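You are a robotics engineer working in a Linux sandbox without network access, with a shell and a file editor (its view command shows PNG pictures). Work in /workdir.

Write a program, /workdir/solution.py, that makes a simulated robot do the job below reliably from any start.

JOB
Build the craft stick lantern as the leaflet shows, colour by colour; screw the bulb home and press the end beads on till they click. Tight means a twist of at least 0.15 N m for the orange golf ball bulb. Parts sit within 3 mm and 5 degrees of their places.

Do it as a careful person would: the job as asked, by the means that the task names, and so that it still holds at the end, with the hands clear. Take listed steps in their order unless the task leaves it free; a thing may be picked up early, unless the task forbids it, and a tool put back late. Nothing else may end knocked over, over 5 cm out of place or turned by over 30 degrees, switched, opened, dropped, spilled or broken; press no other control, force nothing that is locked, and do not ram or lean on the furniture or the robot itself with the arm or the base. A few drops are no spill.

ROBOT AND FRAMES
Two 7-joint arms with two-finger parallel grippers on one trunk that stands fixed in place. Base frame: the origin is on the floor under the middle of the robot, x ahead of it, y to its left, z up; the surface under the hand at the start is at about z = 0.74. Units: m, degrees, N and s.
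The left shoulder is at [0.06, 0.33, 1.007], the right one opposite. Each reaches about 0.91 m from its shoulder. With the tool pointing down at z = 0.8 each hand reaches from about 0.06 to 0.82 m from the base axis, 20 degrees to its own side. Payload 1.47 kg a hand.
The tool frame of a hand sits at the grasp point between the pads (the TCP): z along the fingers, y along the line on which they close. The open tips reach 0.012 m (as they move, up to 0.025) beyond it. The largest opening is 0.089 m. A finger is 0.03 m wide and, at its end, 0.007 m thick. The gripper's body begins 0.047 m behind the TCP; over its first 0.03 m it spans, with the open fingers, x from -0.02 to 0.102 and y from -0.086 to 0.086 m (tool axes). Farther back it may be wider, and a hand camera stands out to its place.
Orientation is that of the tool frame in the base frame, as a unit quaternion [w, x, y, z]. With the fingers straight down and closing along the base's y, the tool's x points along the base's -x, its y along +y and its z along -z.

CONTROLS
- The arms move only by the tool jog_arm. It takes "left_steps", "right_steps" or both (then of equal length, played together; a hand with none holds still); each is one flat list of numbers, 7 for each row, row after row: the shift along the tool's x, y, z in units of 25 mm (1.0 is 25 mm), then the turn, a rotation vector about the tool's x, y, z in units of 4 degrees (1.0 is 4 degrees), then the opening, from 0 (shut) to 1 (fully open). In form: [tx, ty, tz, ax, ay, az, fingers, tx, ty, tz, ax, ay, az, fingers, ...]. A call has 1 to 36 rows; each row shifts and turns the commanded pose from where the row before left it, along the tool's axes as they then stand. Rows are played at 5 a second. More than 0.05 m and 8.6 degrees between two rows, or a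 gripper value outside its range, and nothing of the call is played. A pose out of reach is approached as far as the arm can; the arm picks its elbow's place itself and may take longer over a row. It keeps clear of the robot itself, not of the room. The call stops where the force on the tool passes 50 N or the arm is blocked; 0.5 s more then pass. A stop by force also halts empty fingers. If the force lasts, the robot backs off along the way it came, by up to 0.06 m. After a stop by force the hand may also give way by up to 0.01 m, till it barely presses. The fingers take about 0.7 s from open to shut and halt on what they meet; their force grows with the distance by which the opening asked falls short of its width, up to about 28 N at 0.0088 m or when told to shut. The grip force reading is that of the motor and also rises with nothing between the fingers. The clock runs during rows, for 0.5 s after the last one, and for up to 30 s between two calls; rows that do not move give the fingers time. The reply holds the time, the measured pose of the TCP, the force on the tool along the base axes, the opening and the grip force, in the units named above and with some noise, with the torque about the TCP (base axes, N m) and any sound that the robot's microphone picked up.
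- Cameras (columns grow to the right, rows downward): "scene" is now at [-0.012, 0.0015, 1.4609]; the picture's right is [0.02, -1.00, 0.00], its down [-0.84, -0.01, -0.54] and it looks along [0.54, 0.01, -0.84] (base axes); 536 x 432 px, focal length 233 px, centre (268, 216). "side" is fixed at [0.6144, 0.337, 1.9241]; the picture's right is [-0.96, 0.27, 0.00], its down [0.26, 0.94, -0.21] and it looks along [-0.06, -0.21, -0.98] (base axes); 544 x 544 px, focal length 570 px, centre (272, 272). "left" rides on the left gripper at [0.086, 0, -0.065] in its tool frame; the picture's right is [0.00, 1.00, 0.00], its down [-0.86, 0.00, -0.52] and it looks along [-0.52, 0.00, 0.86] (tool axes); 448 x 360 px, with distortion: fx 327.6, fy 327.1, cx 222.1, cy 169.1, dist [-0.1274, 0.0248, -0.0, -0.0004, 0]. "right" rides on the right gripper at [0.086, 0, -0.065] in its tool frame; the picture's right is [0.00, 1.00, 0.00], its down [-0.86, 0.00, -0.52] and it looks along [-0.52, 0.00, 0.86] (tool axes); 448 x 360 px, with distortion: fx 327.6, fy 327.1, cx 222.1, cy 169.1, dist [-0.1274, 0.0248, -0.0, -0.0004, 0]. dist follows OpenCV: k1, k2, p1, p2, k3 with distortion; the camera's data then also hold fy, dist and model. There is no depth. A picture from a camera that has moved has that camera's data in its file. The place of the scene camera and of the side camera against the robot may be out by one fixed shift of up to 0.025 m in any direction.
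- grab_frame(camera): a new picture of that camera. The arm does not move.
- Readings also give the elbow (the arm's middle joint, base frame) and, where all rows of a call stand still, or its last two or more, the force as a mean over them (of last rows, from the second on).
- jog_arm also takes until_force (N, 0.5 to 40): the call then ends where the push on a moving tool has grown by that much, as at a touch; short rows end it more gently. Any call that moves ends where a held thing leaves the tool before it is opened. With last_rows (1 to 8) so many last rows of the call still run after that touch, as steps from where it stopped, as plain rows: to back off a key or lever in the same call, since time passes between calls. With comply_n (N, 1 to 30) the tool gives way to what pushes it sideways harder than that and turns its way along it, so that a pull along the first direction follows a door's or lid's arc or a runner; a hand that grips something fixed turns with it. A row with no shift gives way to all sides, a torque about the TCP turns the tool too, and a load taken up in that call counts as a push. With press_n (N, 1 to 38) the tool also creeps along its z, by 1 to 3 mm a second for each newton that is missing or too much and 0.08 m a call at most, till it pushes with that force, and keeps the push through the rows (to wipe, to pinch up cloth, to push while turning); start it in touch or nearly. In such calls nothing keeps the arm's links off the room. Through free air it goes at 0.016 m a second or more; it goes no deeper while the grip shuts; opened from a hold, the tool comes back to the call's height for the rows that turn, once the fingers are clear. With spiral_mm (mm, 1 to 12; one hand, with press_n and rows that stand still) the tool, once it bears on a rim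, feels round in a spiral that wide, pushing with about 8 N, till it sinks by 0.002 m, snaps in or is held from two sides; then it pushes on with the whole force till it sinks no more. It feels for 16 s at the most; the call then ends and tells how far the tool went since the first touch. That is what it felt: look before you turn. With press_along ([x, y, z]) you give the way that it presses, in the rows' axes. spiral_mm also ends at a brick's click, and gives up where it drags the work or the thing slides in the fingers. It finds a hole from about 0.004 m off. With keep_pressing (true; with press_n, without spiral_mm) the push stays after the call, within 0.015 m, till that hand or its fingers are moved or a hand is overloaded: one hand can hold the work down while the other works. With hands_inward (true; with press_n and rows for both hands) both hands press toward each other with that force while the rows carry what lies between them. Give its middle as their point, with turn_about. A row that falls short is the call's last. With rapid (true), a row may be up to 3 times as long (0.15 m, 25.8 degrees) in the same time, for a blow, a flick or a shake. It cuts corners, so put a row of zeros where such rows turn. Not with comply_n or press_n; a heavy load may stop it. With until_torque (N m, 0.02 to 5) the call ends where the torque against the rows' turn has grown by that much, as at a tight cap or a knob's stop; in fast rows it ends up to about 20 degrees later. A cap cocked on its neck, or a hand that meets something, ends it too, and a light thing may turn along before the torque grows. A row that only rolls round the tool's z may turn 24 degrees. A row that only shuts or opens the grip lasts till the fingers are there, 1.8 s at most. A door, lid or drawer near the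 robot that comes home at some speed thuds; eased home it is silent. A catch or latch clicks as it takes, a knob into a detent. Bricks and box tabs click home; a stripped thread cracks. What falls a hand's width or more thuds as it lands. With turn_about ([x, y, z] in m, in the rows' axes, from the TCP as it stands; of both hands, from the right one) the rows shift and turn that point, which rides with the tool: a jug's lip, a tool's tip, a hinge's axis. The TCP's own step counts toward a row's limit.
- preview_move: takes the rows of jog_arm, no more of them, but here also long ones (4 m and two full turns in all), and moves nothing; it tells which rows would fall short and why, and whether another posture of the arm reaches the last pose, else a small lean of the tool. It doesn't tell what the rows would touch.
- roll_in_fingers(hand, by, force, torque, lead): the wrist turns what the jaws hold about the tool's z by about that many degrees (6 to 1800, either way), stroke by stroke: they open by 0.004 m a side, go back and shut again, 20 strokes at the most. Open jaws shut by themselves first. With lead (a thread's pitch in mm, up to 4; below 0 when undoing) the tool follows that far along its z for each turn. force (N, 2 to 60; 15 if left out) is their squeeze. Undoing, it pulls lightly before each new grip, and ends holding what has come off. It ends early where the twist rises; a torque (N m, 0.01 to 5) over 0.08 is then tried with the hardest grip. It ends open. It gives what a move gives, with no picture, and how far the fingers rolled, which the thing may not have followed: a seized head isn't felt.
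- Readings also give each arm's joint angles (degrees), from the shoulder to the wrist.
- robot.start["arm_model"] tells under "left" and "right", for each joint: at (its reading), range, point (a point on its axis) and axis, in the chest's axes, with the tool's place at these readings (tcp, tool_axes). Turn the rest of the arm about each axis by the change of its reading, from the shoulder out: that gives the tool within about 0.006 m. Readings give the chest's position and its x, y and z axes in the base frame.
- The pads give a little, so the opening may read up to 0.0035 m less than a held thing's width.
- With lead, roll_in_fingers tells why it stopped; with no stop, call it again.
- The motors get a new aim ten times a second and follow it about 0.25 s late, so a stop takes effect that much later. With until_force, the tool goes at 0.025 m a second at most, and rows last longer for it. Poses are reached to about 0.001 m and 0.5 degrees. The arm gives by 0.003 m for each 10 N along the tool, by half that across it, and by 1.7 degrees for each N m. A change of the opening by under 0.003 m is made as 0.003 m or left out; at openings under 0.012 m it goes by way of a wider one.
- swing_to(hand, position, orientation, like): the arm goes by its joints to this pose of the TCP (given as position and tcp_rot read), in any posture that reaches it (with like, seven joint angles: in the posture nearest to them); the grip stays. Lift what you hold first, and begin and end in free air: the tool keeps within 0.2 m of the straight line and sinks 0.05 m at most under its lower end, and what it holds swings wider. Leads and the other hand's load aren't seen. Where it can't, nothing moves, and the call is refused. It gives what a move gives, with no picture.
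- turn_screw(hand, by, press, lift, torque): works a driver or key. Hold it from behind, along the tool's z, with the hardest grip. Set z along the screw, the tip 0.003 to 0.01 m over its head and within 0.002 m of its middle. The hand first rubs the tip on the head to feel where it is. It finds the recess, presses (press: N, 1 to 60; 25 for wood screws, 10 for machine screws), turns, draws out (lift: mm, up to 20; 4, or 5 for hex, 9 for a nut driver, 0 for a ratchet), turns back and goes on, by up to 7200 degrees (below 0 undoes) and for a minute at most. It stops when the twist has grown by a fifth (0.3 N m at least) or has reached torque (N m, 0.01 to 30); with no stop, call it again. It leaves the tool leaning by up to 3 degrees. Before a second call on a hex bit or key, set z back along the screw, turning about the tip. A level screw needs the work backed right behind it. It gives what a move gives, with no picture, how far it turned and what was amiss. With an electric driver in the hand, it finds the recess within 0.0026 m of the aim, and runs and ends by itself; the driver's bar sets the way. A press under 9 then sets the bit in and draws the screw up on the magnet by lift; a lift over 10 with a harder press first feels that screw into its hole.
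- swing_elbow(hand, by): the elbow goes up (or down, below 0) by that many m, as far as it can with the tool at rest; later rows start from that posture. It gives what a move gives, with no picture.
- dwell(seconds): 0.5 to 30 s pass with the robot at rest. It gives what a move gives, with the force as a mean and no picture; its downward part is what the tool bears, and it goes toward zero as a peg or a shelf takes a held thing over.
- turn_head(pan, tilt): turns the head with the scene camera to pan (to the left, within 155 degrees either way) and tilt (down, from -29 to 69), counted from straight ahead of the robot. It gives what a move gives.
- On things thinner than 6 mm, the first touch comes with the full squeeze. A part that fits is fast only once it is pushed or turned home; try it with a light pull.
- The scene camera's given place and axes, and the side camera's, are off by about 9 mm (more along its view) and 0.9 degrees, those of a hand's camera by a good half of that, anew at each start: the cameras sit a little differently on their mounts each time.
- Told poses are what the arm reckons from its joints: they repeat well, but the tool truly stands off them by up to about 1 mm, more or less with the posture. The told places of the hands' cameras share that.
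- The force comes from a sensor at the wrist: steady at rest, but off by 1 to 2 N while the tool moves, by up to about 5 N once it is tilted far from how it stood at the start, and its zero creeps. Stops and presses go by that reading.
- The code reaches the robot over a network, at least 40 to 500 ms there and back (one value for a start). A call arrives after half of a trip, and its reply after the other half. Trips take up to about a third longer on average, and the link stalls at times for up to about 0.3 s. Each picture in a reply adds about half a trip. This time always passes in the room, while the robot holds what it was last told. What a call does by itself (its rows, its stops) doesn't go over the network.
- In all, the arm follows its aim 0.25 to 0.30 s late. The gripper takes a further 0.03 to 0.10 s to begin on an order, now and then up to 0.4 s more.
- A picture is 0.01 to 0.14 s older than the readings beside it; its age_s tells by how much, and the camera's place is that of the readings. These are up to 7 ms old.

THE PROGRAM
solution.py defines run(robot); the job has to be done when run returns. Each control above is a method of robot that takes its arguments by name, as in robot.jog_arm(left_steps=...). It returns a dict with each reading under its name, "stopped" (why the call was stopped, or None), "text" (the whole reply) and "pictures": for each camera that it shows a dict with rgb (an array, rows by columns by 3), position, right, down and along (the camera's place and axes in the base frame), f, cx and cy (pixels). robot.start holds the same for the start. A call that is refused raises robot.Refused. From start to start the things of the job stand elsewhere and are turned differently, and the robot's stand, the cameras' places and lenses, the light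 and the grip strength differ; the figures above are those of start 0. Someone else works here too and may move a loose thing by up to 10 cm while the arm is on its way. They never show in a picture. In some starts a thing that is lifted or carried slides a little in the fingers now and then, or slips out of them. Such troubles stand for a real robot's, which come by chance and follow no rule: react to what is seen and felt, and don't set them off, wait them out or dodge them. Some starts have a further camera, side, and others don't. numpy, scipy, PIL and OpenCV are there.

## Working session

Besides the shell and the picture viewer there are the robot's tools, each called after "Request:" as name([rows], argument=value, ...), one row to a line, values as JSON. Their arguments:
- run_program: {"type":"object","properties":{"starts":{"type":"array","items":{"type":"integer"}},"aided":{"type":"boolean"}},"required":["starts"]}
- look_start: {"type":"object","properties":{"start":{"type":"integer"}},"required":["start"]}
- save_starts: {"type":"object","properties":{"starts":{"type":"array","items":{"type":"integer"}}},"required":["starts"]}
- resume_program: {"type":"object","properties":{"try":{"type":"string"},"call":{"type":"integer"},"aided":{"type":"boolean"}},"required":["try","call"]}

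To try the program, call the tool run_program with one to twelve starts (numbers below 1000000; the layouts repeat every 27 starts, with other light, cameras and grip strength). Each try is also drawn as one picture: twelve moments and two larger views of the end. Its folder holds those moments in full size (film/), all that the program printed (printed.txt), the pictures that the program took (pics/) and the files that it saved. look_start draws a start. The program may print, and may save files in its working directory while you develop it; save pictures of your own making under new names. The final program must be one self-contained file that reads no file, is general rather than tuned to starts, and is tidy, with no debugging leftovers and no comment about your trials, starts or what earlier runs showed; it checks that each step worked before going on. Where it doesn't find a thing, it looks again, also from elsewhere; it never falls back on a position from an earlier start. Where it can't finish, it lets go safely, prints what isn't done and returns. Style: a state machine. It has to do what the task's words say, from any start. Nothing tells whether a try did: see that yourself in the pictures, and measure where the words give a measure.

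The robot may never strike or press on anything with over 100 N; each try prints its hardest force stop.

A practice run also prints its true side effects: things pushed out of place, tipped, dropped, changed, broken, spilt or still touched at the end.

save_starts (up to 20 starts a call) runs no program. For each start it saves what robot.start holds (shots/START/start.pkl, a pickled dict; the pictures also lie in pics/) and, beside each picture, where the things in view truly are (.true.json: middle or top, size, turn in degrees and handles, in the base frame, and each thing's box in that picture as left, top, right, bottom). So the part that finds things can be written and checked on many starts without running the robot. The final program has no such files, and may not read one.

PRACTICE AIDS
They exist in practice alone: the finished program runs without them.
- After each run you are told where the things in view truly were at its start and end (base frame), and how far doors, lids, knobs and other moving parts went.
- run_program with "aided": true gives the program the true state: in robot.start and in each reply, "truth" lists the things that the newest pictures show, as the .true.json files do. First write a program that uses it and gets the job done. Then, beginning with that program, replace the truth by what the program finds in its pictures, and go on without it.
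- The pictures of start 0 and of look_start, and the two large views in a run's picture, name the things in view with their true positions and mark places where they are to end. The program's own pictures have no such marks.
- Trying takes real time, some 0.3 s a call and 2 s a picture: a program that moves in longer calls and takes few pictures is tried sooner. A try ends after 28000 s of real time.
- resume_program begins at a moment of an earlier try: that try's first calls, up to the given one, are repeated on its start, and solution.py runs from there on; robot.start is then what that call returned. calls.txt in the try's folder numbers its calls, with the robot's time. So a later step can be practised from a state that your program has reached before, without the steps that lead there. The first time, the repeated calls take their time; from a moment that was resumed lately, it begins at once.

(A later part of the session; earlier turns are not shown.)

```bash
cd /workdir && cat src/j_job.py
```

```text
# ---------------------------------------------------------------- the job

LAYERS = ("green", "yellow", "red", "green", "yellow", "red")
BULB_SET_IN, BULB_HOME = 0.0625, 0.056    # the height of its tip over the base's foot
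THREAD_LEAD = 3.6
TIGHT = 0.15
HARDEST_PUSH = 43
SIDEWAYS_GIVE = 0.0003    # m for each newton
CRAMPED = 60           # a route that costs more is not worth a try
TRIES = 24             # for each part


def leaflet_steps():
    """(kind, places in the base's axes), in the leaflet's order."""
    steps = [(BULB, [shift(z=BULB_SET_IN)])]
    for k, colour in enumerate(LAYERS):
        across = turn("z", 0 if k % 2 else 90)
        steps.append((SLATS[colour], [across @ shift(0, y, PLATE_TOP + k * LAYER) for y in (-PITCH, PITCH)]))
    top = PLATE_TOP + len(LAYERS) * LAYER
    return steps + [(FRAME, [shift(z=top)]), (BEAD, [shift(x, y, top + 0.017) for x, y in CORNERS])]


def view_pose(target, distance, yaw, pitch):
    """The pose of a hand whose camera looks at the target from that distance."""
    T = hand_down((0, 0, 0), yaw, pitch)
    return pose(np.array(target) - apply(T @ MOUNT, (0, 0, distance))) @ T


class Job:
    """A state machine: each state is a method that does its work and returns the next state."""

    def __init__(self, robot):
        self.world = World()
        self.crew = Crew(robot, self.world)
        self.steps = leaflet_steps()
        self.shots = []           # the pictures that the present state relies on
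        self.routes = self.part = self.arm = self.choice = None
        self.place = None         # where a part is being mounted, in the base's axes
        self.in_the_way = False   # whether the part is only to be laid aside
        self.tries = 0
        self.failed = []          # grasps that came to nothing

    def run(self):
        state = self.survey
        while state:
            self.crew.whim = 2 * min(self.tries, 5)
            try:
                state = state()
            except Trouble as trouble:
                print(f"{state.__name__}: {trouble}")
                self.tries += 1
                state = None if state == self.stop else self.recover
            if self.tries > TRIES and state:
                state = self.stop

    @property
    def kind(self):
        return self.steps[0][0]

    # ------------------------------------------------------------ getting to know the table

    def survey(self):
        """Finds the base, the leaflet and the parts, and how each hand's camera sits."""
        world, crew = self.world, self.crew
        for arm in sorted(crew.arms, key=lambda arm: arm.side * arm.aim[1, 3]):
            crew.park(arm)
        overview = self.sight_base()
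        x, y = world.base[:2, 3]
        shots = self.survey_side(crew.right)
        overview.remount(crew.right.mount_error)
        for back, apart_by in ((0.5, 0.03), (0.56, 0.04), (0.46, 0.02)):
            pair = [crew.look_from(crew.right, view_pose((0.9, y - 0.28 + side * apart_by, world.table + 0.11), back, 0, 70))
                    for side in (1, -1)]
            world.leaflet = find_leaflet(pair, world.table)
            if world.leaflet:
                break
        centre = np.array([x, y, world.table + 0.1])
        close = [crew.look_at(centre, 0.27)]
        close.append(crew.look_at(centre, 0.27, close))
        rough = world.find_base(close[0])
        fit = rough and Fit(close, base_model(), rough.pose, (0.004, 0.004, 0.01, 0.1, 0.1, 2))
        if not fit or fit.share("post") < 0.5:
            raise Trouble("the base does not show from close by")
        world.base, world.table = fit.pose, fit.pose[2, 3]
        shots += [overview, crew.look_from(crew.right, view_pose((0.79, y + 0.03, world.table), 0.42, 25, 42))]
        for shot in shots + close + self.survey_side(crew.left):
            world.observe(shot)
        world.surveyed = True
        self.orient_lantern()
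        return self.choose

    def sight_base(self):
        for x, y in ((0.53, 0), (0.53, -0.2), (0.53, 0.2), (0.7, 0), (0.4, 0)):
            shot = self.crew.look_from(self.crew.right, view_pose((x, y, self.world.table), 0.47, 25, 28))
            guesses = plate_spots(shot, self.world.table)
            fits = [Fit([shot], base_model(), T, (0.01, 0.01, 0.01, 1, 1, 4), (10, 7, 5, 3, 2)) for T in guesses]
            for fit in fits:
                if fit.support > 0.5 and fit.seen > 150:
                    self.world.base = fit.pose
                    return shot
        raise Trouble("the base is nowhere to be seen")

    def survey_side(self, arm):
        """Pictures of the slats on one side from several directions; they also calibrate that hand's camera."""
        table = self.world.table
        target = self.world.base[:3, 3] + (0.08, 0.3 * arm.side, 0.01)
        views = [(-0.02, 0.46, 0, 31), (0.06, 0.34, 0, 45), (0, 0.3, 90, 0), (0, 0.3, -90, 0),
                 (0, 0.32, 45, 15), (0, 0.32, -45, 15), (-0.05, 0.3, 0, 5)]
        shots = []
        for ahead, distance, yaw, pitch in views:
            tool = view_pose(target + (ahead, 0, 0), distance, yaw, pitch)
            if np.isfinite(arm.kin.solve([tool])[1][0]):
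                shots.append(self.crew.look_from(arm, tool))
                if len(shots) >= 4 and self.calibrate(arm, shots) and self.calibrate(arm, shots):
                    return shots
        raise Trouble(f"too few slats show to calibrate the {arm.name} camera")

    def calibrate(self, arm, shots):
        """Improves what is known of the camera's mount; False if the pictures don't tell enough."""
        error = solve_mount([(shot, fit.pose) for shot, kind in product(shots, SLATS.values())
                             for fit in kind.find(shot, self.world.table) if fit.share("hole") > 0.6])
        if error is None:
            return False
        arm.mount_error = error
        for shot in shots:
            shot.remount(error)
        return True

    def orient_lantern(self):
        """The base looks the same from four sides: take the one from which the frame goes on best."""
        def cost(base):
            routes = Routes(self.world, self.crew.arms, *self.steps[-2], base)
            frames = [part for part in self.world.parts if part.kind is FRAME]
            return routes.pick(frames[0]).cost if frames else 0

        self.world.base = min((self.world.base, self.world.base @ turn("z", 90)), key=cost)

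    # ------------------------------------------------------------ fetching a part

    def plan(self):
        self.routes = self.routes or Routes(self.world, self.crew.arms, *self.steps[0])
        self.routes.terrain = Terrain(self.world)
        return self.routes

    def choose(self):
        """Takes on the handiest part for the present step."""
        if not self.steps:
            return self.stop
        self.in_the_way = False
        parts = [part for part in self.world.parts if part.kind is self.kind]
        if not parts:
            return self.search
        routes = self.plan()
        self.part = min(parts, key=lambda part: routes.pick(part, self.failed).cost) if parts[1:] else parts[0]
        return self.inspect

    def search(self):
        """Looks over the table, from where the part was last known outward, and then again from elsewhere."""
        world = self.world
        spots = [np.array([x, world.base[1, 3] + y, world.table])
                 for x in (0.36, 0.58, 0.8) for y in (-0.5, -0.25, 0, 0.25, 0.45)]
        last = np.append(self.part.middle[:2], world.table) if self.part else world.base[:3, 3]
        spots = [last] + sorted(spots, key=lambda spot: norm(spot - last))
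        seen = [[] for _ in spots]
        for n, (distance, (spot, earlier)) in enumerate(product((0.36, 0.3, 0.3), zip(spots, seen))):
            try:
                earlier.append(self.crew.look_at(spot, distance, earlier))
            except OutOfReach:
                continue
            world.observe(earlier[-1])
            loose = sum(part.kind is self.kind for part in world.parts)
            if loose and (n > 2 or world.accounts_for(self.kind)):
                return self.choose
        print(f"No {self.kind.name} is to be found.")
        return self.stop

    def inspect(self):
        """Close looks from several sides tell just how the part lies."""
        world, part, self.shots = self.world, self.part, []
        while len(self.shots) < (3 if part.kind.round or part.pose[2, 2] < 0.9 else 2):
            try:
                shot = self.crew.look_at(part.middle, 0.19 + 0.4 * part.kind.size, self.shots)
            except OutOfReach:
                world.parts.remove(part)
                self.tries += 3
                raise
            world.observe(shot)
            if part not in world.parts:
                self.tries += 0.5
                return self.choose
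            self.shots.append(shot.without(world.lantern_in_place()))
        fit = part.identify(self.shots, world.table)
        if not part.kind.believes(fit):
            world.parts.remove(part)
            raise Trouble(f"the pictures of the {part.kind.name} do not agree")
        part.pose = fit.pose
        for other in world.next_to(part):
            fit = other.kind.fit(self.shots, other.pose)
            other.pose = fit.pose if other.kind.believes(fit) else other.pose
        return self.clear_away if self.in_the_way else self.pick

    def confirm(self, arm):
        """Makes sure that the part lies where it did; the new picture then adds to its pose."""
        part, kind = self.part, self.part.kind
        shot = self.crew.look(arm).without(self.world.loose_pieces(but=part))
        fit = kind.fit([shot], part.pose)
        moved = apply(fit.pose, kind.anchor) - part.middle
        if max(fit.share(kind.colour, 1), fit.support) < 0.4 or norm(np.cross(moved, unit(part.middle - shot.eye))) > 0.004:
            raise Trouble(f"the {kind.name} is not where it was")
        self.shots.append(shot)
        part.pose = kind.fit(self.shots, part.pose).pose

    def pick(self):
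        """Takes the part so that it can go on its way to its place."""
        choice = self.plan().pick(self.part, self.failed)
        if choice.cost + 15 * len(self.failed) > CRAMPED:
            return self.make_room
        self.take(choice)
        self.crew.look_in_hand(self.arm)
        return self.route

    def make_room(self):
        """The part lies in a tight spot: it, or one next to it, has to go elsewhere."""
        self.tries += 1
        self.in_the_way = True
        if self.any_grasp(self.part).cost + 8 * len(self.failed) < CRAMPED:
            return self.clear_away
        for part in self.world.next_to(self.part):
            if self.any_grasp(part).cost < CRAMPED:
                self.part = part
                return self.inspect
        return self.drag

    def any_grasp(self, part):
        return Routes(self.world, self.crew.arms, part.kind, []).pick(part, self.failed)

    def clear_away(self):
        """Takes the part anyhow, to lay it aside."""
        choice = self.any_grasp(self.part)
        if choice.cost > CRAMPED:
            return self.drag
        self.take(choice)
        self.failed = []
        return self.lay_aside

    def drag(self):
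        """Shut fingers bear on a slat and draw it out from between its neighbours."""
        crew, world = self.crew, self.world
        self.tries += 1
        slats = [part for part in [self.part, *world.next_to(self.part)]
                 if isinstance(part.kind, Slat) and part.pose[2, 2] > 0.95]
        arm, (first, last) = dragging_poses(Terrain(world), crew.arms, slats)
        self.arm = arm
        arm.grip(0)
        crew.travel(arm, lifted(first, 0.03))
        if not arm.move(lifted(first, -0.005), step=0.004, until_force=3):
            arm.move(last @ inv(first) @ arm.aim, step=0.004, press_n=5, press_along=arm.downward)
        crew.rise(arm)
        self.failed = []
        return self.choose

    def take(self, choice):
        crew, part, kind = self.crew, self.part, self.part.kind
        arm, planned, meant = choice.arm, part.middle, choice.tool @ inv(choice.grasp.tool)
        spare = choice.grasp.spare - (apply(meant, kind.anchor) - planned)[2]
        self.arm, arm.grasp = arm, choice.grasp
        crew.travel(arm, lifted(choice.tool, HOVER))
        arm.grip(choice.opening)
        self.confirm(arm)
        tool = pose(part.middle - planned) @ choice.tool
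        self.failed.append(choice.tool)
        arm.go(lifted(tool, HOVER - 0.012))
        if not arm.move(tool, step=0.005, until_force=4):
            if apart(arm.aim, tool)[0] > spare + 0.0005:
                raise Trouble(f"the fingers meet something beside the {kind.name}")
            arm.go(lifted(arm.aim, 0.0015))
        self.confirm(arm)
        crew.close_on(arm, Part(kind, min(kind.twins(part.pose, 3), key=lambda T: apart(T, meant)[1])))
        self.failed.pop()
        self.world.parts.remove(part)
        crew.rise(arm)

    def route(self):
        """Decides what the hand does with the part that it holds."""
        arm, routes = self.arm, self.plan()
        grasp = arm.grasp._replace(tool=inv(arm.held.pose))
        self.choice = routes.onward(arm, grasp, routes.mount(arm, grasp))
        return getattr(self, self.choice.state) if np.isfinite(self.choice.cost) else self.lay_aside

    def set_down(self):
        """Puts the part down in a way from which it can be taken better."""
        crew, arm, choice = self.crew, self.arm, self.choice
        crew.travel(arm, lifted(choice.tool, HOVER - 0.01))
        arm.move(choice.tool, step=0.004, until_force=3)
        self.part = Part(arm.held.kind, choice.goal)
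        self.world.parts.append(self.part)
        crew.let_go(arm, choice.opening)
        crew.rise(arm)
        self.tries += 1
        return self.inspect

    def lay_aside(self):
        """Puts down what a hand holds, however it hangs there."""
        crew, arm, world = self.crew, self.arm, self.world
        terrain, kind = Terrain(world), arm.held.kind
        spots = terrain.benches(min(kind.size / 2 + 0.03, 0.09), world.base[:3, 3], [arm.kin.shoulder] * 2)
        spots = spots or [np.append(self.part.middle[:2], world.table)]
        fingers, hull = hand_points(round(arm.grasp.width, 3))[0], apply(arm.held.pose, kind.hull)
        tools, cost = [], []
        for spot, yaw, pitch in product(spots, range(0, 360, 30), range(-10, 41, 10)):
            T = hand_down((0, 0, 0), yaw, pitch)
            middle, lowest = apply(T, arm.held.middle), apply(T, fingers)[:, 2].min()
            tools.append(pose(spot - (*middle[:2], lowest - 0.002)) @ T)
            cost.append(100 * (middle[2] - apply(T, hull)[:, 2].min()))
        tools, cost, rise = np.array(tools), np.array(cost), 0.03 + kind.size / 2
        cost += crowding(terrain, tools, arm.grasp.width + 0.02)[0]
        cost = strain(terrain, arm, cost, tools, lifted(tools, rise))
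        tool = cheapest([cost], [arm], tools)[1]
        crew.travel(arm, lifted(tool, rise))
        arm.move(tool, step=0.005, until_force=3)
        self.part = arm.held.moved(arm.tool)
        crew.let_go(arm, arm.grasp.width + 0.02)
        crew.rise(arm)
        self.tries += 1
        return self.search

    def hand_over(self):
        """The other hand takes the slat from its top."""
        crew, giver, choice = self.crew, self.arm, self.choice
        taker, kind = choice.arm, giver.held.kind
        in_part = inv(choice.goal) @ choice.tool
        crew.travel(giver, choice.goal @ inv(giver.held.pose))
        crew.look_in_hand(giver)
        slat, shots = giver.tool @ giver.held.pose, []
        taker.grip(choice.opening)
        crew.travel(taker, slat @ in_part @ shift(z=-DRAW_BACK), alone=False)
        for back in (0.06, 0.03):
            taker.go(slat @ in_part @ shift(z=-back), step=0.015)
            shots.append(crew.look(taker))
            fit = Fit(shots, kind.model, slat, kind.slack, (14, 9, 5, 3, 2))
            if fit.share(kind.colour) < 0.45:
                raise Trouble(f"the {taker.name} hand does not see the {kind.name}")
            slat = fit.pose
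        taker.go(slat @ in_part, step=0.004, until_force=4)
        taker.grasp = choice.grasp
        crew.close_on(taker, Part(kind, slat))
        self.arm = taker
        crew.let_go(giver, giver.grasp.width + 0.014)
        giver.go(giver.aim @ shift(z=-DRAW_BACK), step=0.015)
        crew.park(giver)
        crew.look_in_hand(taker)
        return self.route

    # ------------------------------------------------------------ building

    def mount(self):
        """Brings the held part over its place, measures both, and feels it down."""
        crew, world, arm, goal = self.crew, self.world, self.arm, self.choice.goal
        kind = arm.held.kind
        entry = kind.mouth - goal[2, 3]

        def tool(height):
            return lifted(world.base @ goal @ inv(arm.held.pose), height)

        lowest = max(0, (self.choice.tool - tool(0))[2, 3])
        middle = pose(world.base[:3, :3] @ (goal[:3, 3] * (-1, -1, 0))) @ tool(entry + 0.025)
        middle = lifted(middle, max(0, Terrain(world).sunk(apply(middle, crew.cloud(arm)), 0.025) + 0.02))
        shots = []
        for stop in [middle] * bool(np.isfinite(arm.kin.solve([middle])[1][0])) + [None]:
            crew.travel(arm, tool(entry + 0.014) if stop is None else stop)
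            shots.append(crew.look_in_hand(arm))
            fit = world.fit_base(shots)
            if fit is None:
                return self.find_lantern
            world.base = fit.pose
        self.place = goal
        arm.go(tool(entry + 0.005), step=0.005, rest=1)
        self.feel_down(arm, entry - lowest)
        crew.let_go(arm, self.choice.opening)
        crew.rise(arm, max(HOVER, entry - lowest + 0.03))
        return self.check

    def feel_down(self, arm, deepest):
        """Lowers the held part to a depth beyond the mouth of its place; if it catches there, feels round for it."""
        kind = arm.held.kind
        started = min(kind.engage, 0.012)

        def lower(depth, step):
            distance = depth - self.depth()
            return distance < 0.001 or arm.move(lifted(arm.aim, -distance), step=step, until_force=kind.push)

        arm.clicked = False
        lower(started + 0.002, 0.002)
        self.crew.look_in_hand(arm)
        if self.depth() < started - 0.002:
            arm.move(rest=3, press_n=5, spiral_mm=3, press_along=arm.downward)
            self.crew.look_in_hand(arm)
        if self.depth() > started - 0.002:
            lower(deepest, 0.005)
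        if self.depth() < kind.engage - 0.003:
            raise Trouble(f"the {kind.name} did not go on")

    def depth(self, T=None):
        """How far the held part (or one at T in the base's axes) is beyond the mouth of its place, at the least."""
        T = inv(self.world.base) @ self.arm.tool @ self.arm.held.pose if T is None else T
        return self.kind.mouth - apply(T, self.kind.joints)[:, 2].max()

    def find_lantern(self):
        """The lantern is not where it was: looks for it from high up."""
        world, shots = self.world, []
        self.tries += 1
        for _ in range(4):
            shots.append(self.crew.look_at(world.base[:3, 3] + 0.08 * UP, 0.4, shots))
            fit = world.find_base(shots[-1])
            if fit:
                world.base, self.routes = fit.pose, None
                world.observe(shots[-1])
                return self.route if self.arm.held else self.check
        raise Trouble("the lantern is nowhere to be seen")

    def check(self):
        """Looks whether the part sits in its place."""
        world, kind, shots = self.world, self.kind, [self.crew.look(self.arm)]
        for _ in range(3):
            fit = world.fit_base([shot.without(Part(kind, world.base @ self.place).pieces()) for shot in shots])
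            if fit:
                world.base = fit.pose
                seat = world.fit_mounted(shots, kind, self.place)
                if seat is not None and (len(shots) > 1 or seat[2, 3] - self.place[2, 3] < 0.002):
                    break
            shots.append(self.crew.look_at(apply(world.base, self.place[:3, 3]), 0.26, shots))
        else:
            if fit is None:
                return self.find_lantern
            self.part, self.place = Part(kind, world.base @ self.place), None
            raise Trouble(f"the {kind.name} is not in its place")
        self.part = Part(kind, world.base @ seat)
        if kind is BULB:
            return self.screw
        if kind is BEAD:
            return self.press_bead
        return self.done if seat[2, 3] - self.place[2, 3] < 0.0025 and seat[2, 2] > 0.999 else self.push_down

    def push_down(self):
        """A slat or the frame hangs on its posts: shut fingers push on its middle."""
        top = self.kind.hull[:, 2].max()
        terrain = Terrain(self.world)
        arm, tool = press_pose(terrain, self.crew.arms, apply(self.world.base @ self.place, (0, 0, top + 0.001)), 0)
        self.arm = arm
        arm.grip(0)
        self.crew.travel(arm, lifted(tool, self.depth(self.place) + 0.02))
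        arm.move(tool, step=0.004, until_force=10)
        self.crew.rise(arm, self.depth(self.place) + 0.03)
        arm.grip(0.07)
        self.tries += 2
        return self.check

    def screw(self):
        """Turns the bulb in until it is tight, and tries the twist once more."""
        crew, world = self.crew, self.world
        height = (self.part.middle - world.base[:3, 3])[2]
        arm, tool = screwing_pose(Terrain(world), crew.arms, apply(world.base, (0, 0, height)))
        self.arm = arm
        arm.grip(0.062)
        crew.travel(arm, lifted(tool, HOVER))
        fit = world.fit_base([crew.look(arm).without(self.part.pieces())])
        if fit is None:
            return self.find_lantern
        tool, world.base = pose(fit.pose[:3, 3] - world.base[:3, 3]) @ tool, fit.pose
        arm.go(lifted(tool, HOVER - 0.01))
        arm.go(tool, step=0.005, until_force=4)
        for _ in range(3):
            reply = arm.call("roll_in_fingers", hand=arm.name, by=1080, lead=THREAD_LEAD, torque=TIGHT + 0.05)
            arm.aim, arm.opening = arm.tool, arm.gap
            if "rose" in reply["text"]:
                break
        twist = self.try_twist(arm)
        arm.grip(0.062)
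        crew.rise(arm)
        if twist < TIGHT + 0.02:
            raise Trouble(f"the bulb takes a twist of only {twist:.2f} N m")
        self.place = shift(z=BULB_HOME)
        return self.done

    def try_twist(self, arm):
        """The twist that the bulb takes when it is turned on by a few degrees."""
        arm.grip(0)
        arm.move(rest=2)
        before, twist = arm.read("wrist_torque")[2], 0
        for _ in range(6):
            arm.move(arm.aim @ turn("z", 1.5), rest=1)
            twist = abs(arm.read("wrist_torque")[2] - before)
            if twist > TIGHT + 0.04:
                break
        return twist

    def press_bead(self):
        """Presses on the bead with shut fingers, harder and harder until it clicks, and keeps the push straight."""
        crew, world = self.crew, self.world
        if self.arm.clicked:
            return self.done
        centre = apply(world.base @ self.place, (0, 0, 0.0095))
        arm, tool = press_pose(Terrain(world), crew.arms, centre, 0.0095)
        self.arm = arm
        arm.grip(0)
        crew.travel(arm, lifted(tool, 0.025))
        arm.clicked = False
        arm.move(rest=2)
        idle = arm.read("contact_force")
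        arm.move(lifted(tool, -0.004), step=0.003, until_force=3)
        for _ in range(24):
            force = arm.read("contact_force") - idle
            if arm.clicked or force[2] > HARDEST_PUSH:
                break
            arm.nudge((*(SIDEWAYS_GIVE * force[:2]), -0.002))
        arm.go(lifted(tool, 0.03), step=0.012)
        if not arm.clicked:
            self.tries += 3
            raise Trouble("the bead did not click")
        return self.done

    def done(self):
        kind, places = self.steps[0]
        self.world.built.append(Part(kind, self.place))
        places.pop(int(np.argmin([norm(T[:3, 3] - self.place[:3, 3]) for T in places])))
        if not places:
            self.steps.pop(0)
        self.routes = self.place = self.part = None
        self.tries, self.failed = 0, []
        for arm in self.crew.arms:
            arm.barred.clear()
        return self.choose

    # ------------------------------------------------------------ when things go wrong, and the end

    def recover(self):
        """Draws the hands back, finds out what they still hold, and goes on from there."""
        crew, arm = self.crew, self.arm
        if not self.world.surveyed:
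            self.tries += 3
            return self.survey
        out = [hand for hand in crew.arms if not hand.parked]
        for hand in out:
            hand.settle()
        if len(out) == 2:
            idle = crew.other(arm)
            idle.move(idle.aim @ shift(z=-0.05), step=0.015)
            crew.park(idle)
        if arm is None or arm.parked:
            return self.check if self.place is not None else self.choose
        if arm.held and crew.has_lost(arm):
            self.part = arm.held.moved(arm.tool)
            crew.let_go(arm, arm.grasp.width + 0.008)
        if arm.held:
            arm.barred.append(arm.aim)
        depth = Terrain(self.world).sunk(apply(arm.aim, crew.cloud(arm)), 0.012)
        if depth > -0.03:
            arm.move(lifted(arm.aim, min(depth + 0.04, 0.09)), step=0.01)
        if arm.held:
            self.place = None
            try:
                crew.look_in_hand(arm)
            except Trouble:
                return self.lay_aside
            return self.route
        if self.place is not None:
            return self.check
        arm.grip(0.07)
        self.world.observe(crew.look(arm))
        return self.choose if self.world.accounts_for(self.kind) else self.search

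    def stop(self):
        """Empties the hands, takes them out of the way and tells what is left undone."""
        for kind, places in self.steps:
            print(f"Not done: {len(places)} x {kind.name}.")
        if self.arm and self.arm.held:
            self.lay_aside()
        for arm in self.crew.arms:
            self.crew.park(arm)
        if not self.steps:
            print("The lantern is built.")


def run(robot):
    Job(robot).run()
```

```bash
cd /workdir && cat src/a_geom.py src/b_arm.py src/c_models.py
```

```text
import re
from collections import namedtuple
from copy import copy
from functools import lru_cache
from itertools import product

import cv2
import numpy as np
from scipy import ndimage
from scipy.optimize import least_squares
from scipy.spatial import cKDTree
from scipy.spatial.transform import Rotation

# ---------------------------------------------------------------- poses (4 x 4 matrices, m and degrees)

UP = np.array([0.0, 0.0, 1.0])


def pose(p=(0, 0, 0), R=None):
    T = np.eye(4)
    T[:3, 3] = p
    if R is not None:
        T[:3, :3] = R
    return T


def shift(x=0.0, y=0.0, z=0.0):
    return pose((x, y, z))


def turn(axis, degrees):
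    return pose(R=Rotation.from_euler(axis, degrees, degrees=True).as_matrix())


def twist(v):
    """The pose for a shift v[:3] and a rotation vector v[3:] (radians)."""
    return pose(v[:3], cv2.Rodrigues(np.asarray(v[3:], float))[0])


def inv(T):
    return pose(-T[:3, :3].T @ T[:3, 3], T[:3, :3].T)


def apply(T, points):
    return np.asarray(points) @ T[:3, :3].T + T[:3, 3]


def rotvec(T):
    return Rotation.from_matrix(T[:3, :3]).as_rotvec()


def apart(A, B):
    """Distance and angle between two poses."""
    return norm(A[:3, 3] - B[:3, 3]), np.degrees(norm(rotvec(inv(A) @ B)))


def norm(v):
    return np.linalg.norm(v, axis=-1)


def unit(v):
    return v / np.maximum(norm(v), 1e-12)[..., None]


def heading(v):
    return np.degrees(np.arctan2(v[1], v[0]))


def wrap(degrees, period=360):
    return (degrees + period / 2) % period - period / 2


def frame_from(p, z, x):
    """The pose at p whose z axis is z and whose x axis is as near to x as can be."""
    z = unit(np.asarray(z, float))
    x = unit(x - z * np.dot(x, z))
    return pose(p, np.column_stack([x, np.cross(z, x), z]))


def hand_down(p, yaw, pitch=0.0, roll=0.0):
    """Fingers down with the camera on the side of heading yaw; pitch swings the fingers to that side."""
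    return pose(p) @ turn("z", yaw) @ turn("x", 180) @ turn("y", pitch) @ turn("x", roll)


# ---------------------------------------------------------------- the arms

MAX_GAP = 0.089


class Trouble(Exception):
    """A step did not work; the state machine decides what follows."""


class OutOfReach(Trouble):
    """No pose or path was found; nothing has moved."""


class Kinematics:
    """Finds elbow-up postures of one arm for many tool poses at once."""

    def __init__(self, model, chest):
        self.at = np.radians(model["at"])
        self.range = np.array(model["range"], float)
        self.points = apply(chest, model["point"])
        self.axes = unit(np.array(model["axis"]) @ chest[:3, :3].T)
        self.tool = chest @ pose(model["tcp"], np.array(model["tool_axes"]).T)
        self.crosses = [np.cross(np.eye(3), axis) for axis in self.axes]
        self.shoulder = self.points[0]

    def forward(self, q):
        """Tool poses, and the joints' points and axes, for postures q (n x 7, radians)."""
        R, t = np.tile(np.eye(3), (len(q), 1, 1)), np.zeros((len(q), 3))
        points, axes = [], []
        for j, K in enumerate(self.crosses):
            points.append(R @ self.points[j] + t)
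            axes.append(R @ self.axes[j])
            a = (q[:, j] - self.at[j])[:, None, None]
            R = R @ (np.eye(3) + np.sin(a) * K + (1 - np.cos(a)) * (K @ K))
            t = points[-1] - R @ self.points[j]
        T = np.tile(np.eye(4), (len(q), 1, 1))
        T[:, :3, :3], T[:, :3, 3] = R, t
        return T @ self.tool, np.stack(points, 1), np.stack(axes, 1)

    def forearm(self, q):
        """Points along the middle of the forearm and the wrist, for postures in degrees."""
        tool, points, _ = self.forward(np.radians(q))
        joints = [points[:, 3], points[:, 5], tool[:, :3, 3] - 0.25 * tool[:, :3, 2]]
        return np.concatenate([np.linspace(a, b, 8, axis=1) for a, b in zip(joints, joints[1:])], 1)

    def solve(self, poses):
        """Postures (degrees) for the poses, and how awkward each is (infinite if out of reach)."""
        T = np.array(poses).reshape(-1, 4, 4)
        wrist = T[:, :3, 3] - 0.25 * T[:, :3, 2] - self.shoulder
        q, cost = np.zeros((len(T), 7)), np.full(len(T), np.inf)
        near = (norm(wrist) > 0.15) & (norm(wrist) < 0.75)
        if near.any():
            q[near], cost[near] = self.converge(T[near], wrist[near])
        return q, cost

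    def converge(self, T, wrist):
        q = np.tile(np.radians([0, 15, 0, 100, 0, 55, 0]), (len(T), 1))
        q[:, 0] = np.arctan2(wrist[:, 1], wrist[:, 0]) * np.sign(self.axes[0, 2])
        tool, _, axes = self.forward(q)
        q[:, 6] = np.arctan2(np.sum(np.cross(tool[:, :3, 0], T[:, :3, 0]) * axes[:, 6], 1),
                             np.sum(tool[:, :3, 0] * T[:, :3, 0], 1))
        straight = np.array([0, 0, 1.0, 0, 0.35, 0, 0])
        for i in range(20):
            tool, points, axes = self.forward(q)
            p = tool[:, :3, 3]
            spin = np.cross(tool[:, :3, :3], T[:, :3, :3], axis=1).sum(2) / 2
            error = np.hstack([T[:, :3, 3] - p, 0.3 * spin])
            J = np.concatenate([np.cross(axes, p[:, None] - points), 0.3 * axes], 2)
            pull = straight * (2e-3 if i < 10 else 2e-5)
            H = J @ J.transpose(0, 2, 1) + np.diag(pull + (2e-3 if i < 10 else 1e-4))
            step = np.linalg.solve(H, J @ error[..., None] - (pull * q)[..., None])[..., 0]
            q += step / np.maximum(1, np.abs(step).max(1, keepdims=True) / 0.4)
            q[:, 3] = np.clip(q[:, 3], np.radians(20), np.radians(170))
        q = np.degrees(q)
        q[:, 6] = wrap(q[:, 6])
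        margin = np.minimum(q - self.range[:, 0], self.range[:, 1] - q).min(1)
        ok = (np.abs(tool - T).max((1, 2)) < 0.003) & (margin > 12)
        ok &= (q[:, 3] > 32) & (q[:, 3] < 152) & (np.abs(q[:, 4]) < 130)
        cost = (np.maximum(0, 55 - q[:, 3]) / 15) ** 2 + (np.maximum(0, q[:, 3] - 138) / 10) ** 2
        cost += (np.maximum(0, np.abs(q[:, 6]) - 110) / 40) ** 2 + (q[:, 2] / 40) ** 2 + (q[:, 4] / 90) ** 2
        cost += (np.maximum(0, 18 - np.abs(q[:, 5])) / 18) ** 2
        return q, np.where(ok, cost, np.inf)


class Arm:
    """One arm: keeps its commanded pose and turns poses into rows."""

    def __init__(self, robot, name):
        start = robot.start
        self.robot, self.name = robot, name
        self.side = 1 if name == "left" else -1
        chest = pose(start["chest position"], np.array(start["chest axes"]).T)
        self.kin = Kinematics(start["arm_model"][name], chest)
        self.reply = start
        self.aim = self.tool
        self.opening = MAX_GAP
        self.mount_error = np.eye(4)
        self.parked = False
        self.held = self.grasp = None     # the part in the fingers, in the tool's axes, and how it was taken
        self.clicked = False
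        self.barred = []                  # poses that the arm did not get to

    def read(self, what):
        return np.array(self.reply[f"{self.name}_{what}"], float)

    @property
    def tool(self):
        w, x, y, z = self.read("tcp_rot")
        return pose(self.read("position"), Rotation.from_quat([x, y, z, w]).as_matrix())

    @property
    def joints(self):
        return self.read("joint angles")

    @property
    def gap(self):
        return float(self.read("finger_gap"))

    @property
    def downward(self):
        """Straight down, in the tool's axes."""
        return (-self.aim[2, :3]).tolist()

    def call(self, control, **arguments):
        try:
            self.reply = getattr(self.robot, control)(**arguments)
        except self.robot.Refused as refusal:
            raise Trouble(f"{control} was refused: {refusal}")
        self.clicked |= bool(re.search(r"heard:.*(snap|click)", self.reply["text"]))
        return self.reply

    def rows_to(self, A, B, step, angle):
        distance, degrees = apart(A, B)
        n = max(1, int(np.ceil(max(distance / step, degrees / angle) - 1e-6)))
        spin = rotvec(inv(A) @ B) / n
        along = A[:3, :3].T @ (B[:3, 3] - A[:3, 3]) / n
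        rows = []
        for _ in range(n):
            rows.append([*(along / 0.025), *(np.degrees(spin) / 4), self.opening / MAX_GAP])
            along = cv2.Rodrigues(spin)[0].T @ along
        return rows

    def move(self, *poses, step=0.03, angle=8.0, opening=None, rest=0, **options):
        """Go straight through the poses; False if the arm was stopped or fell short."""
        if opening is not None:
            self.opening = float(np.clip(opening, 0, MAX_GAP))
        rows, path = [], [self.aim]
        for T in poses:
            rows += self.rows_to(path[-1], T, step, angle)
            path.append(T)
        rows += [[0] * 6 + [self.opening / MAX_GAP]] * rest
        for i in range(0, len(rows), 36):
            steps = [float(v) for row in rows[i:i + 36] for v in row]
            if self.call("jog_arm", **{self.name + "_steps": steps}, **options)["stopped"]:
                break
        distance, degrees = apart(self.tool, path[-1])
        arrived = not self.reply["stopped"] and distance < 0.006 and degrees < 2.5
        self.aim = path[-1] if arrived and "press_n" not in options else self.halted_at(path)
        return arrived

    def can_follow(self, poses):
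        steps = [float(v) for A, B in zip([self.aim, *poses], poses) for v in self.rows_to(A, B, 1, 180)[0]]
        return "fall short" not in self.robot.preview_move(**{self.name + "_steps": steps})["text"]

    def halted_at(self, path):
        """The commanded pose after a halt: on the path, as far along it as the tool got."""
        tool = self.tool
        for A, B in list(zip(path, path[1:]))[-1:]:
            line = B[:3, 3] - A[:3, 3]
            if norm(line) > 0.002 and apart(A, B)[1] < 0.1:
                T = pose(A[:3, 3] + unit(line) * np.dot(unit(line), tool[:3, 3] - A[:3, 3]), A[:3, :3])
                if apart(T, tool)[0] < 0.002:
                    return T
        return tool

    def go(self, *poses, **options):
        """A move that has to arrive; a second try makes up for an aim that a push had shifted."""
        T = poses[-1]
        if np.all(np.less(apart(self.aim, T), (1e-5, 1e-3))) or self.move(*poses, **options):
            return
        if self.reply["stopped"] or apart(self.aim, T)[0] > 0.05 or not self.move(T, **options):
            self.barred.append(T)
            raise Trouble(f"the {self.name} hand did not get through: {self.reply['stopped'] or 'out of reach'}")

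    def nudge(self, by):
        """Shifts the commanded pose a little, however far the tool itself follows."""
        goal = pose(by) @ self.aim
        self.move(goal, rest=2)
        self.aim = self.tool if self.reply["stopped"] else goal

    def settle(self):
        self.move(rest=1)
        if np.any(np.greater(apart(self.aim, self.tool), (0.0015, 0.9))) and norm(self.read("contact_force")) < 6:
            self.aim = self.tool

    def grip(self, opening):
        if abs(opening - self.opening) > 1e-4:
            self.move(opening=opening, rest=1)

    def swing(self, goal, posture):
        """Goes by the joints, in legs so short that the arm keeps its sort of posture."""
        legs = int(np.abs(posture - self.joints).max() / 100) + 1
        postures = np.linspace(self.joints, posture, 1 + 8 * legs)
        tools = [*self.kin.forward(np.radians(postures[:-1]))[0], goal]
        for k in range(8, len(tools), 8):
            x, y, z, w = Rotation.from_matrix(tools[k][:3, :3]).as_quat().tolist()
            try:
                self.call("swing_to", hand=self.name, position=tools[k][:3, 3].tolist(), orientation=[w, x, y, z],
                          like=postures[k].tolist())
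            except Trouble:
                if self.can_follow(tools[k - 7:k + 1]):
                    self.move(*tools[k - 7:k + 1])
            self.aim = tools[k]
            if self.reply["stopped"] or apart(self.tool, self.aim)[0] > 0.01:
                self.aim = self.tool
                self.barred.append(goal)
                raise Trouble(f"the {self.name} arm did not get through: {self.reply['stopped'] or 'out of reach'}")


# ---------------------------------------------------------------- shapes of the kit and of the hand

PITCH = 0.060          # half the distance between two posts
LAYER = 0.015          # height of a slat with its feet
PLATE_TOP = 0.028
SOCKET_TOP = 0.080
POST_TOP = 0.145
GLOBE = 0.0515         # from the bulb's tip to the middle of its globe
CORNERS = np.array([(1, 1), (-1, 1), (-1, -1), (1, -1)]) * PITCH


class Piece:
    """A convex piece of a model, given by its corner points.

    weight is the say that its outline has in a fit; views is how steeply (the sine) it has to be looked at to show.
    """

    def __init__(self, points, colour="black", weight=1.0, views=(0, 1)):
        self.points, self.colour, self.weight, self.views = np.array(points, float), colour, weight, views
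        self.middle = (self.points.min(0) + self.points.max(0)) / 2

    def placed(self, T, share=1.0):
        return Piece(apply(T, self.points), self.colour, self.weight * share, self.views)

    def spans(self, xy):
        return np.all((self.points[:, :2].min(0) < xy) & (xy < self.points[:, :2].max(0)))


def lathe(profile, x=0.0, y=0.0, n=28):
    """Points of a round body from its (radius, height) pairs."""
    a = np.linspace(0, 2 * np.pi, n, endpoint=False)
    return np.vstack([np.column_stack([x + r * np.cos(a), y + r * np.sin(a), np.full(n, z)]) for r, z in profile])


def stick(low, high, half=0.0745, width=0.018):
    ring = [(width / 2, low), (width / 2, high)]
    return np.vstack([lathe(ring, x=end * (half - width / 2)) for end in (-1, 1)])


def corners(box):
    (x0, x1), (y0, y1), (z0, z1) = box
    return [(x, y, z) for x in (x0, x1) for y in (y0, y1) for z in (z0, z1)]


def foot_pieces(x, y, top):
    return [Piece(lathe([(0.008, 0), (0.008, 0.0125)], x, y), "foot", 0.2),
            Piece(lathe([(0.0036, top + 0.0001)], x, y), "hole", 2.0, (0.4, 1)),
            Piece(lathe([(0.0034, 0.0026)], x, y), "hole", 0.5, (0.6, 1))]


def slat_model(colour):
    """Seen from above, the stick's shaded side hardly shows; seen edge on, all of its thickness does."""
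    sticks = [Piece(stick(0.0135, LAYER), colour, 0.5, (0.55, 1)), Piece(stick(0.012, LAYER), colour, 0.5, (0, 0.55))]
    return sticks + foot_pieces(-PITCH, 0, LAYER) + foot_pieces(PITCH, 0, LAYER)


def frame_model():
    pieces = [Piece(stick(0.044, 0.050, 0.075), "cream")]
    for side in (-PITCH, PITCH):
        pieces += [Piece(apply(shift(x=side) @ turn("z", 90), stick(0.013, 0.015)), "cream"),
                   Piece(apply(shift(y=side), stick(0.015, 0.017)), "cream"),
                   Piece(lathe([(0.006, 0.015), (0.006, 0.044)], side), "foot", 0.3)]
    return pieces + [piece for x, y in CORNERS for piece in foot_pieces(x, y, 0.017)]


def bulb_model():
    a = np.radians(np.linspace(-20, 90, 13))
    globe = list(zip(0.0222 * np.cos(a), GLOBE + 0.0222 * np.sin(a)))
    return [Piece(lathe([(0.005, 0.0005), (0.011, 0.005)]), "black", 0.1),
            Piece(lathe([(0.0127, 0.005), (0.0127, 0.0245)]), "metal", 0.5),
            Piece(lathe([(0.0126, 0.0245)] + globe, n=40), "orange")]


def bead_model():
    profile = [(0.0079, 0), (0.0092, 0.003), (0.0093, 0.012), (0.0083, 0.0149), (0.0045, 0.0173), (0.001, 0.018)]
    return [Piece(lathe(profile), "blue")]


def base_model(stacked=(PLATE_TOP,) * 4):
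    """The base; of each post only what stands out above the height to which it is stacked."""
    square = (-0.08, 0.08), (-0.08, 0.08)
    pieces = [Piece(corners((*square, (0.002, PLATE_TOP - 0.001))), "rim", 0.1),
              Piece(corners((*square, (PLATE_TOP - 0.001, PLATE_TOP - 0.001))), "brown", 0.3),
              Piece(lathe([(0.030, PLATE_TOP), (0.030, 0.046), (0.026, 0.050)]), "china", 0.3),
              Piece(lathe([(0.021, 0.050), (0.021, SOCKET_TOP)]), "white", 0.3),
              Piece(lathe([(0.0152, SOCKET_TOP + 0.0001)]), "hole", 0.5)]
    for (x, y), height in zip(CORNERS, stacked):
        if height < POST_TOP:
            shaft = [(0.0029, height), (0.0029, POST_TOP - 0.0013), (0.0017, POST_TOP)]
            pieces.append(Piece(lathe(shaft, x, y, 16), "post", 2.0))
    return pieces


def tip_reach(gap):
    """How far the fingertips stand beyond the TCP; they swing on links."""
    return 0.012 + 0.055 * (np.sqrt(1 - ((gap / 2 - 0.009) / 0.055) ** 2) - 0.7644)


def finger_boxes(gap):
    g, tip = gap / 2, tip_reach(gap)
    half = [((-0.015, 0.015), (g, g + 0.007), (tip - 0.010, tip)),
            ((-0.016, 0.016), (g, g + 0.012), (tip - 0.045, tip - 0.010)),
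            ((-0.012, 0.012), (g, g + 0.026), (tip - 0.062, tip - 0.045))]
    return half + [(x, (-y[1], -y[0]), z) for x, y, z in half]


def body_boxes(gap):
    """Knuckles, gripper body, wrist and camera."""
    return [((-0.014, 0.014), (-gap / 2 - 0.045, gap / 2 + 0.045), (-0.062, -0.038)),
            ((-0.025, 0.025), (-0.05, 0.05), (-0.07, -0.047)),
            ((-0.038, 0.038), (-0.05, 0.05), (-0.16, -0.07)),
            ((-0.056, -0.038), (-0.02, 0.02), (-0.112, -0.073)),
            ((-0.05, 0.05), (-0.05, 0.05), (-0.3, -0.16)),
            ((0.068, 0.102), (-0.015, 0.015), (-0.085, -0.048)),
            ((0.038, 0.095), (-0.015, 0.015), (-0.16, -0.085))]


def shell(boxes, spacing):
    """Points all over the faces of boxes."""
    points = []
    for box in boxes:
        axes = [np.linspace(low, high, int(np.ceil((high - low) / spacing)) + 1) for low, high in box]
        lattice = np.stack(np.meshgrid(*axes), -1).reshape(-1, 3)
        points.append(lattice[np.isclose(lattice[..., None], box).any((1, 2))])
    return np.vstack(points)


@lru_cache
def hand_points(gap):
    """Points on the fingers and on the rest of the hand."""
    return shell(finger_boxes(gap), 0.008), shell(body_boxes(gap), 0.018)
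```

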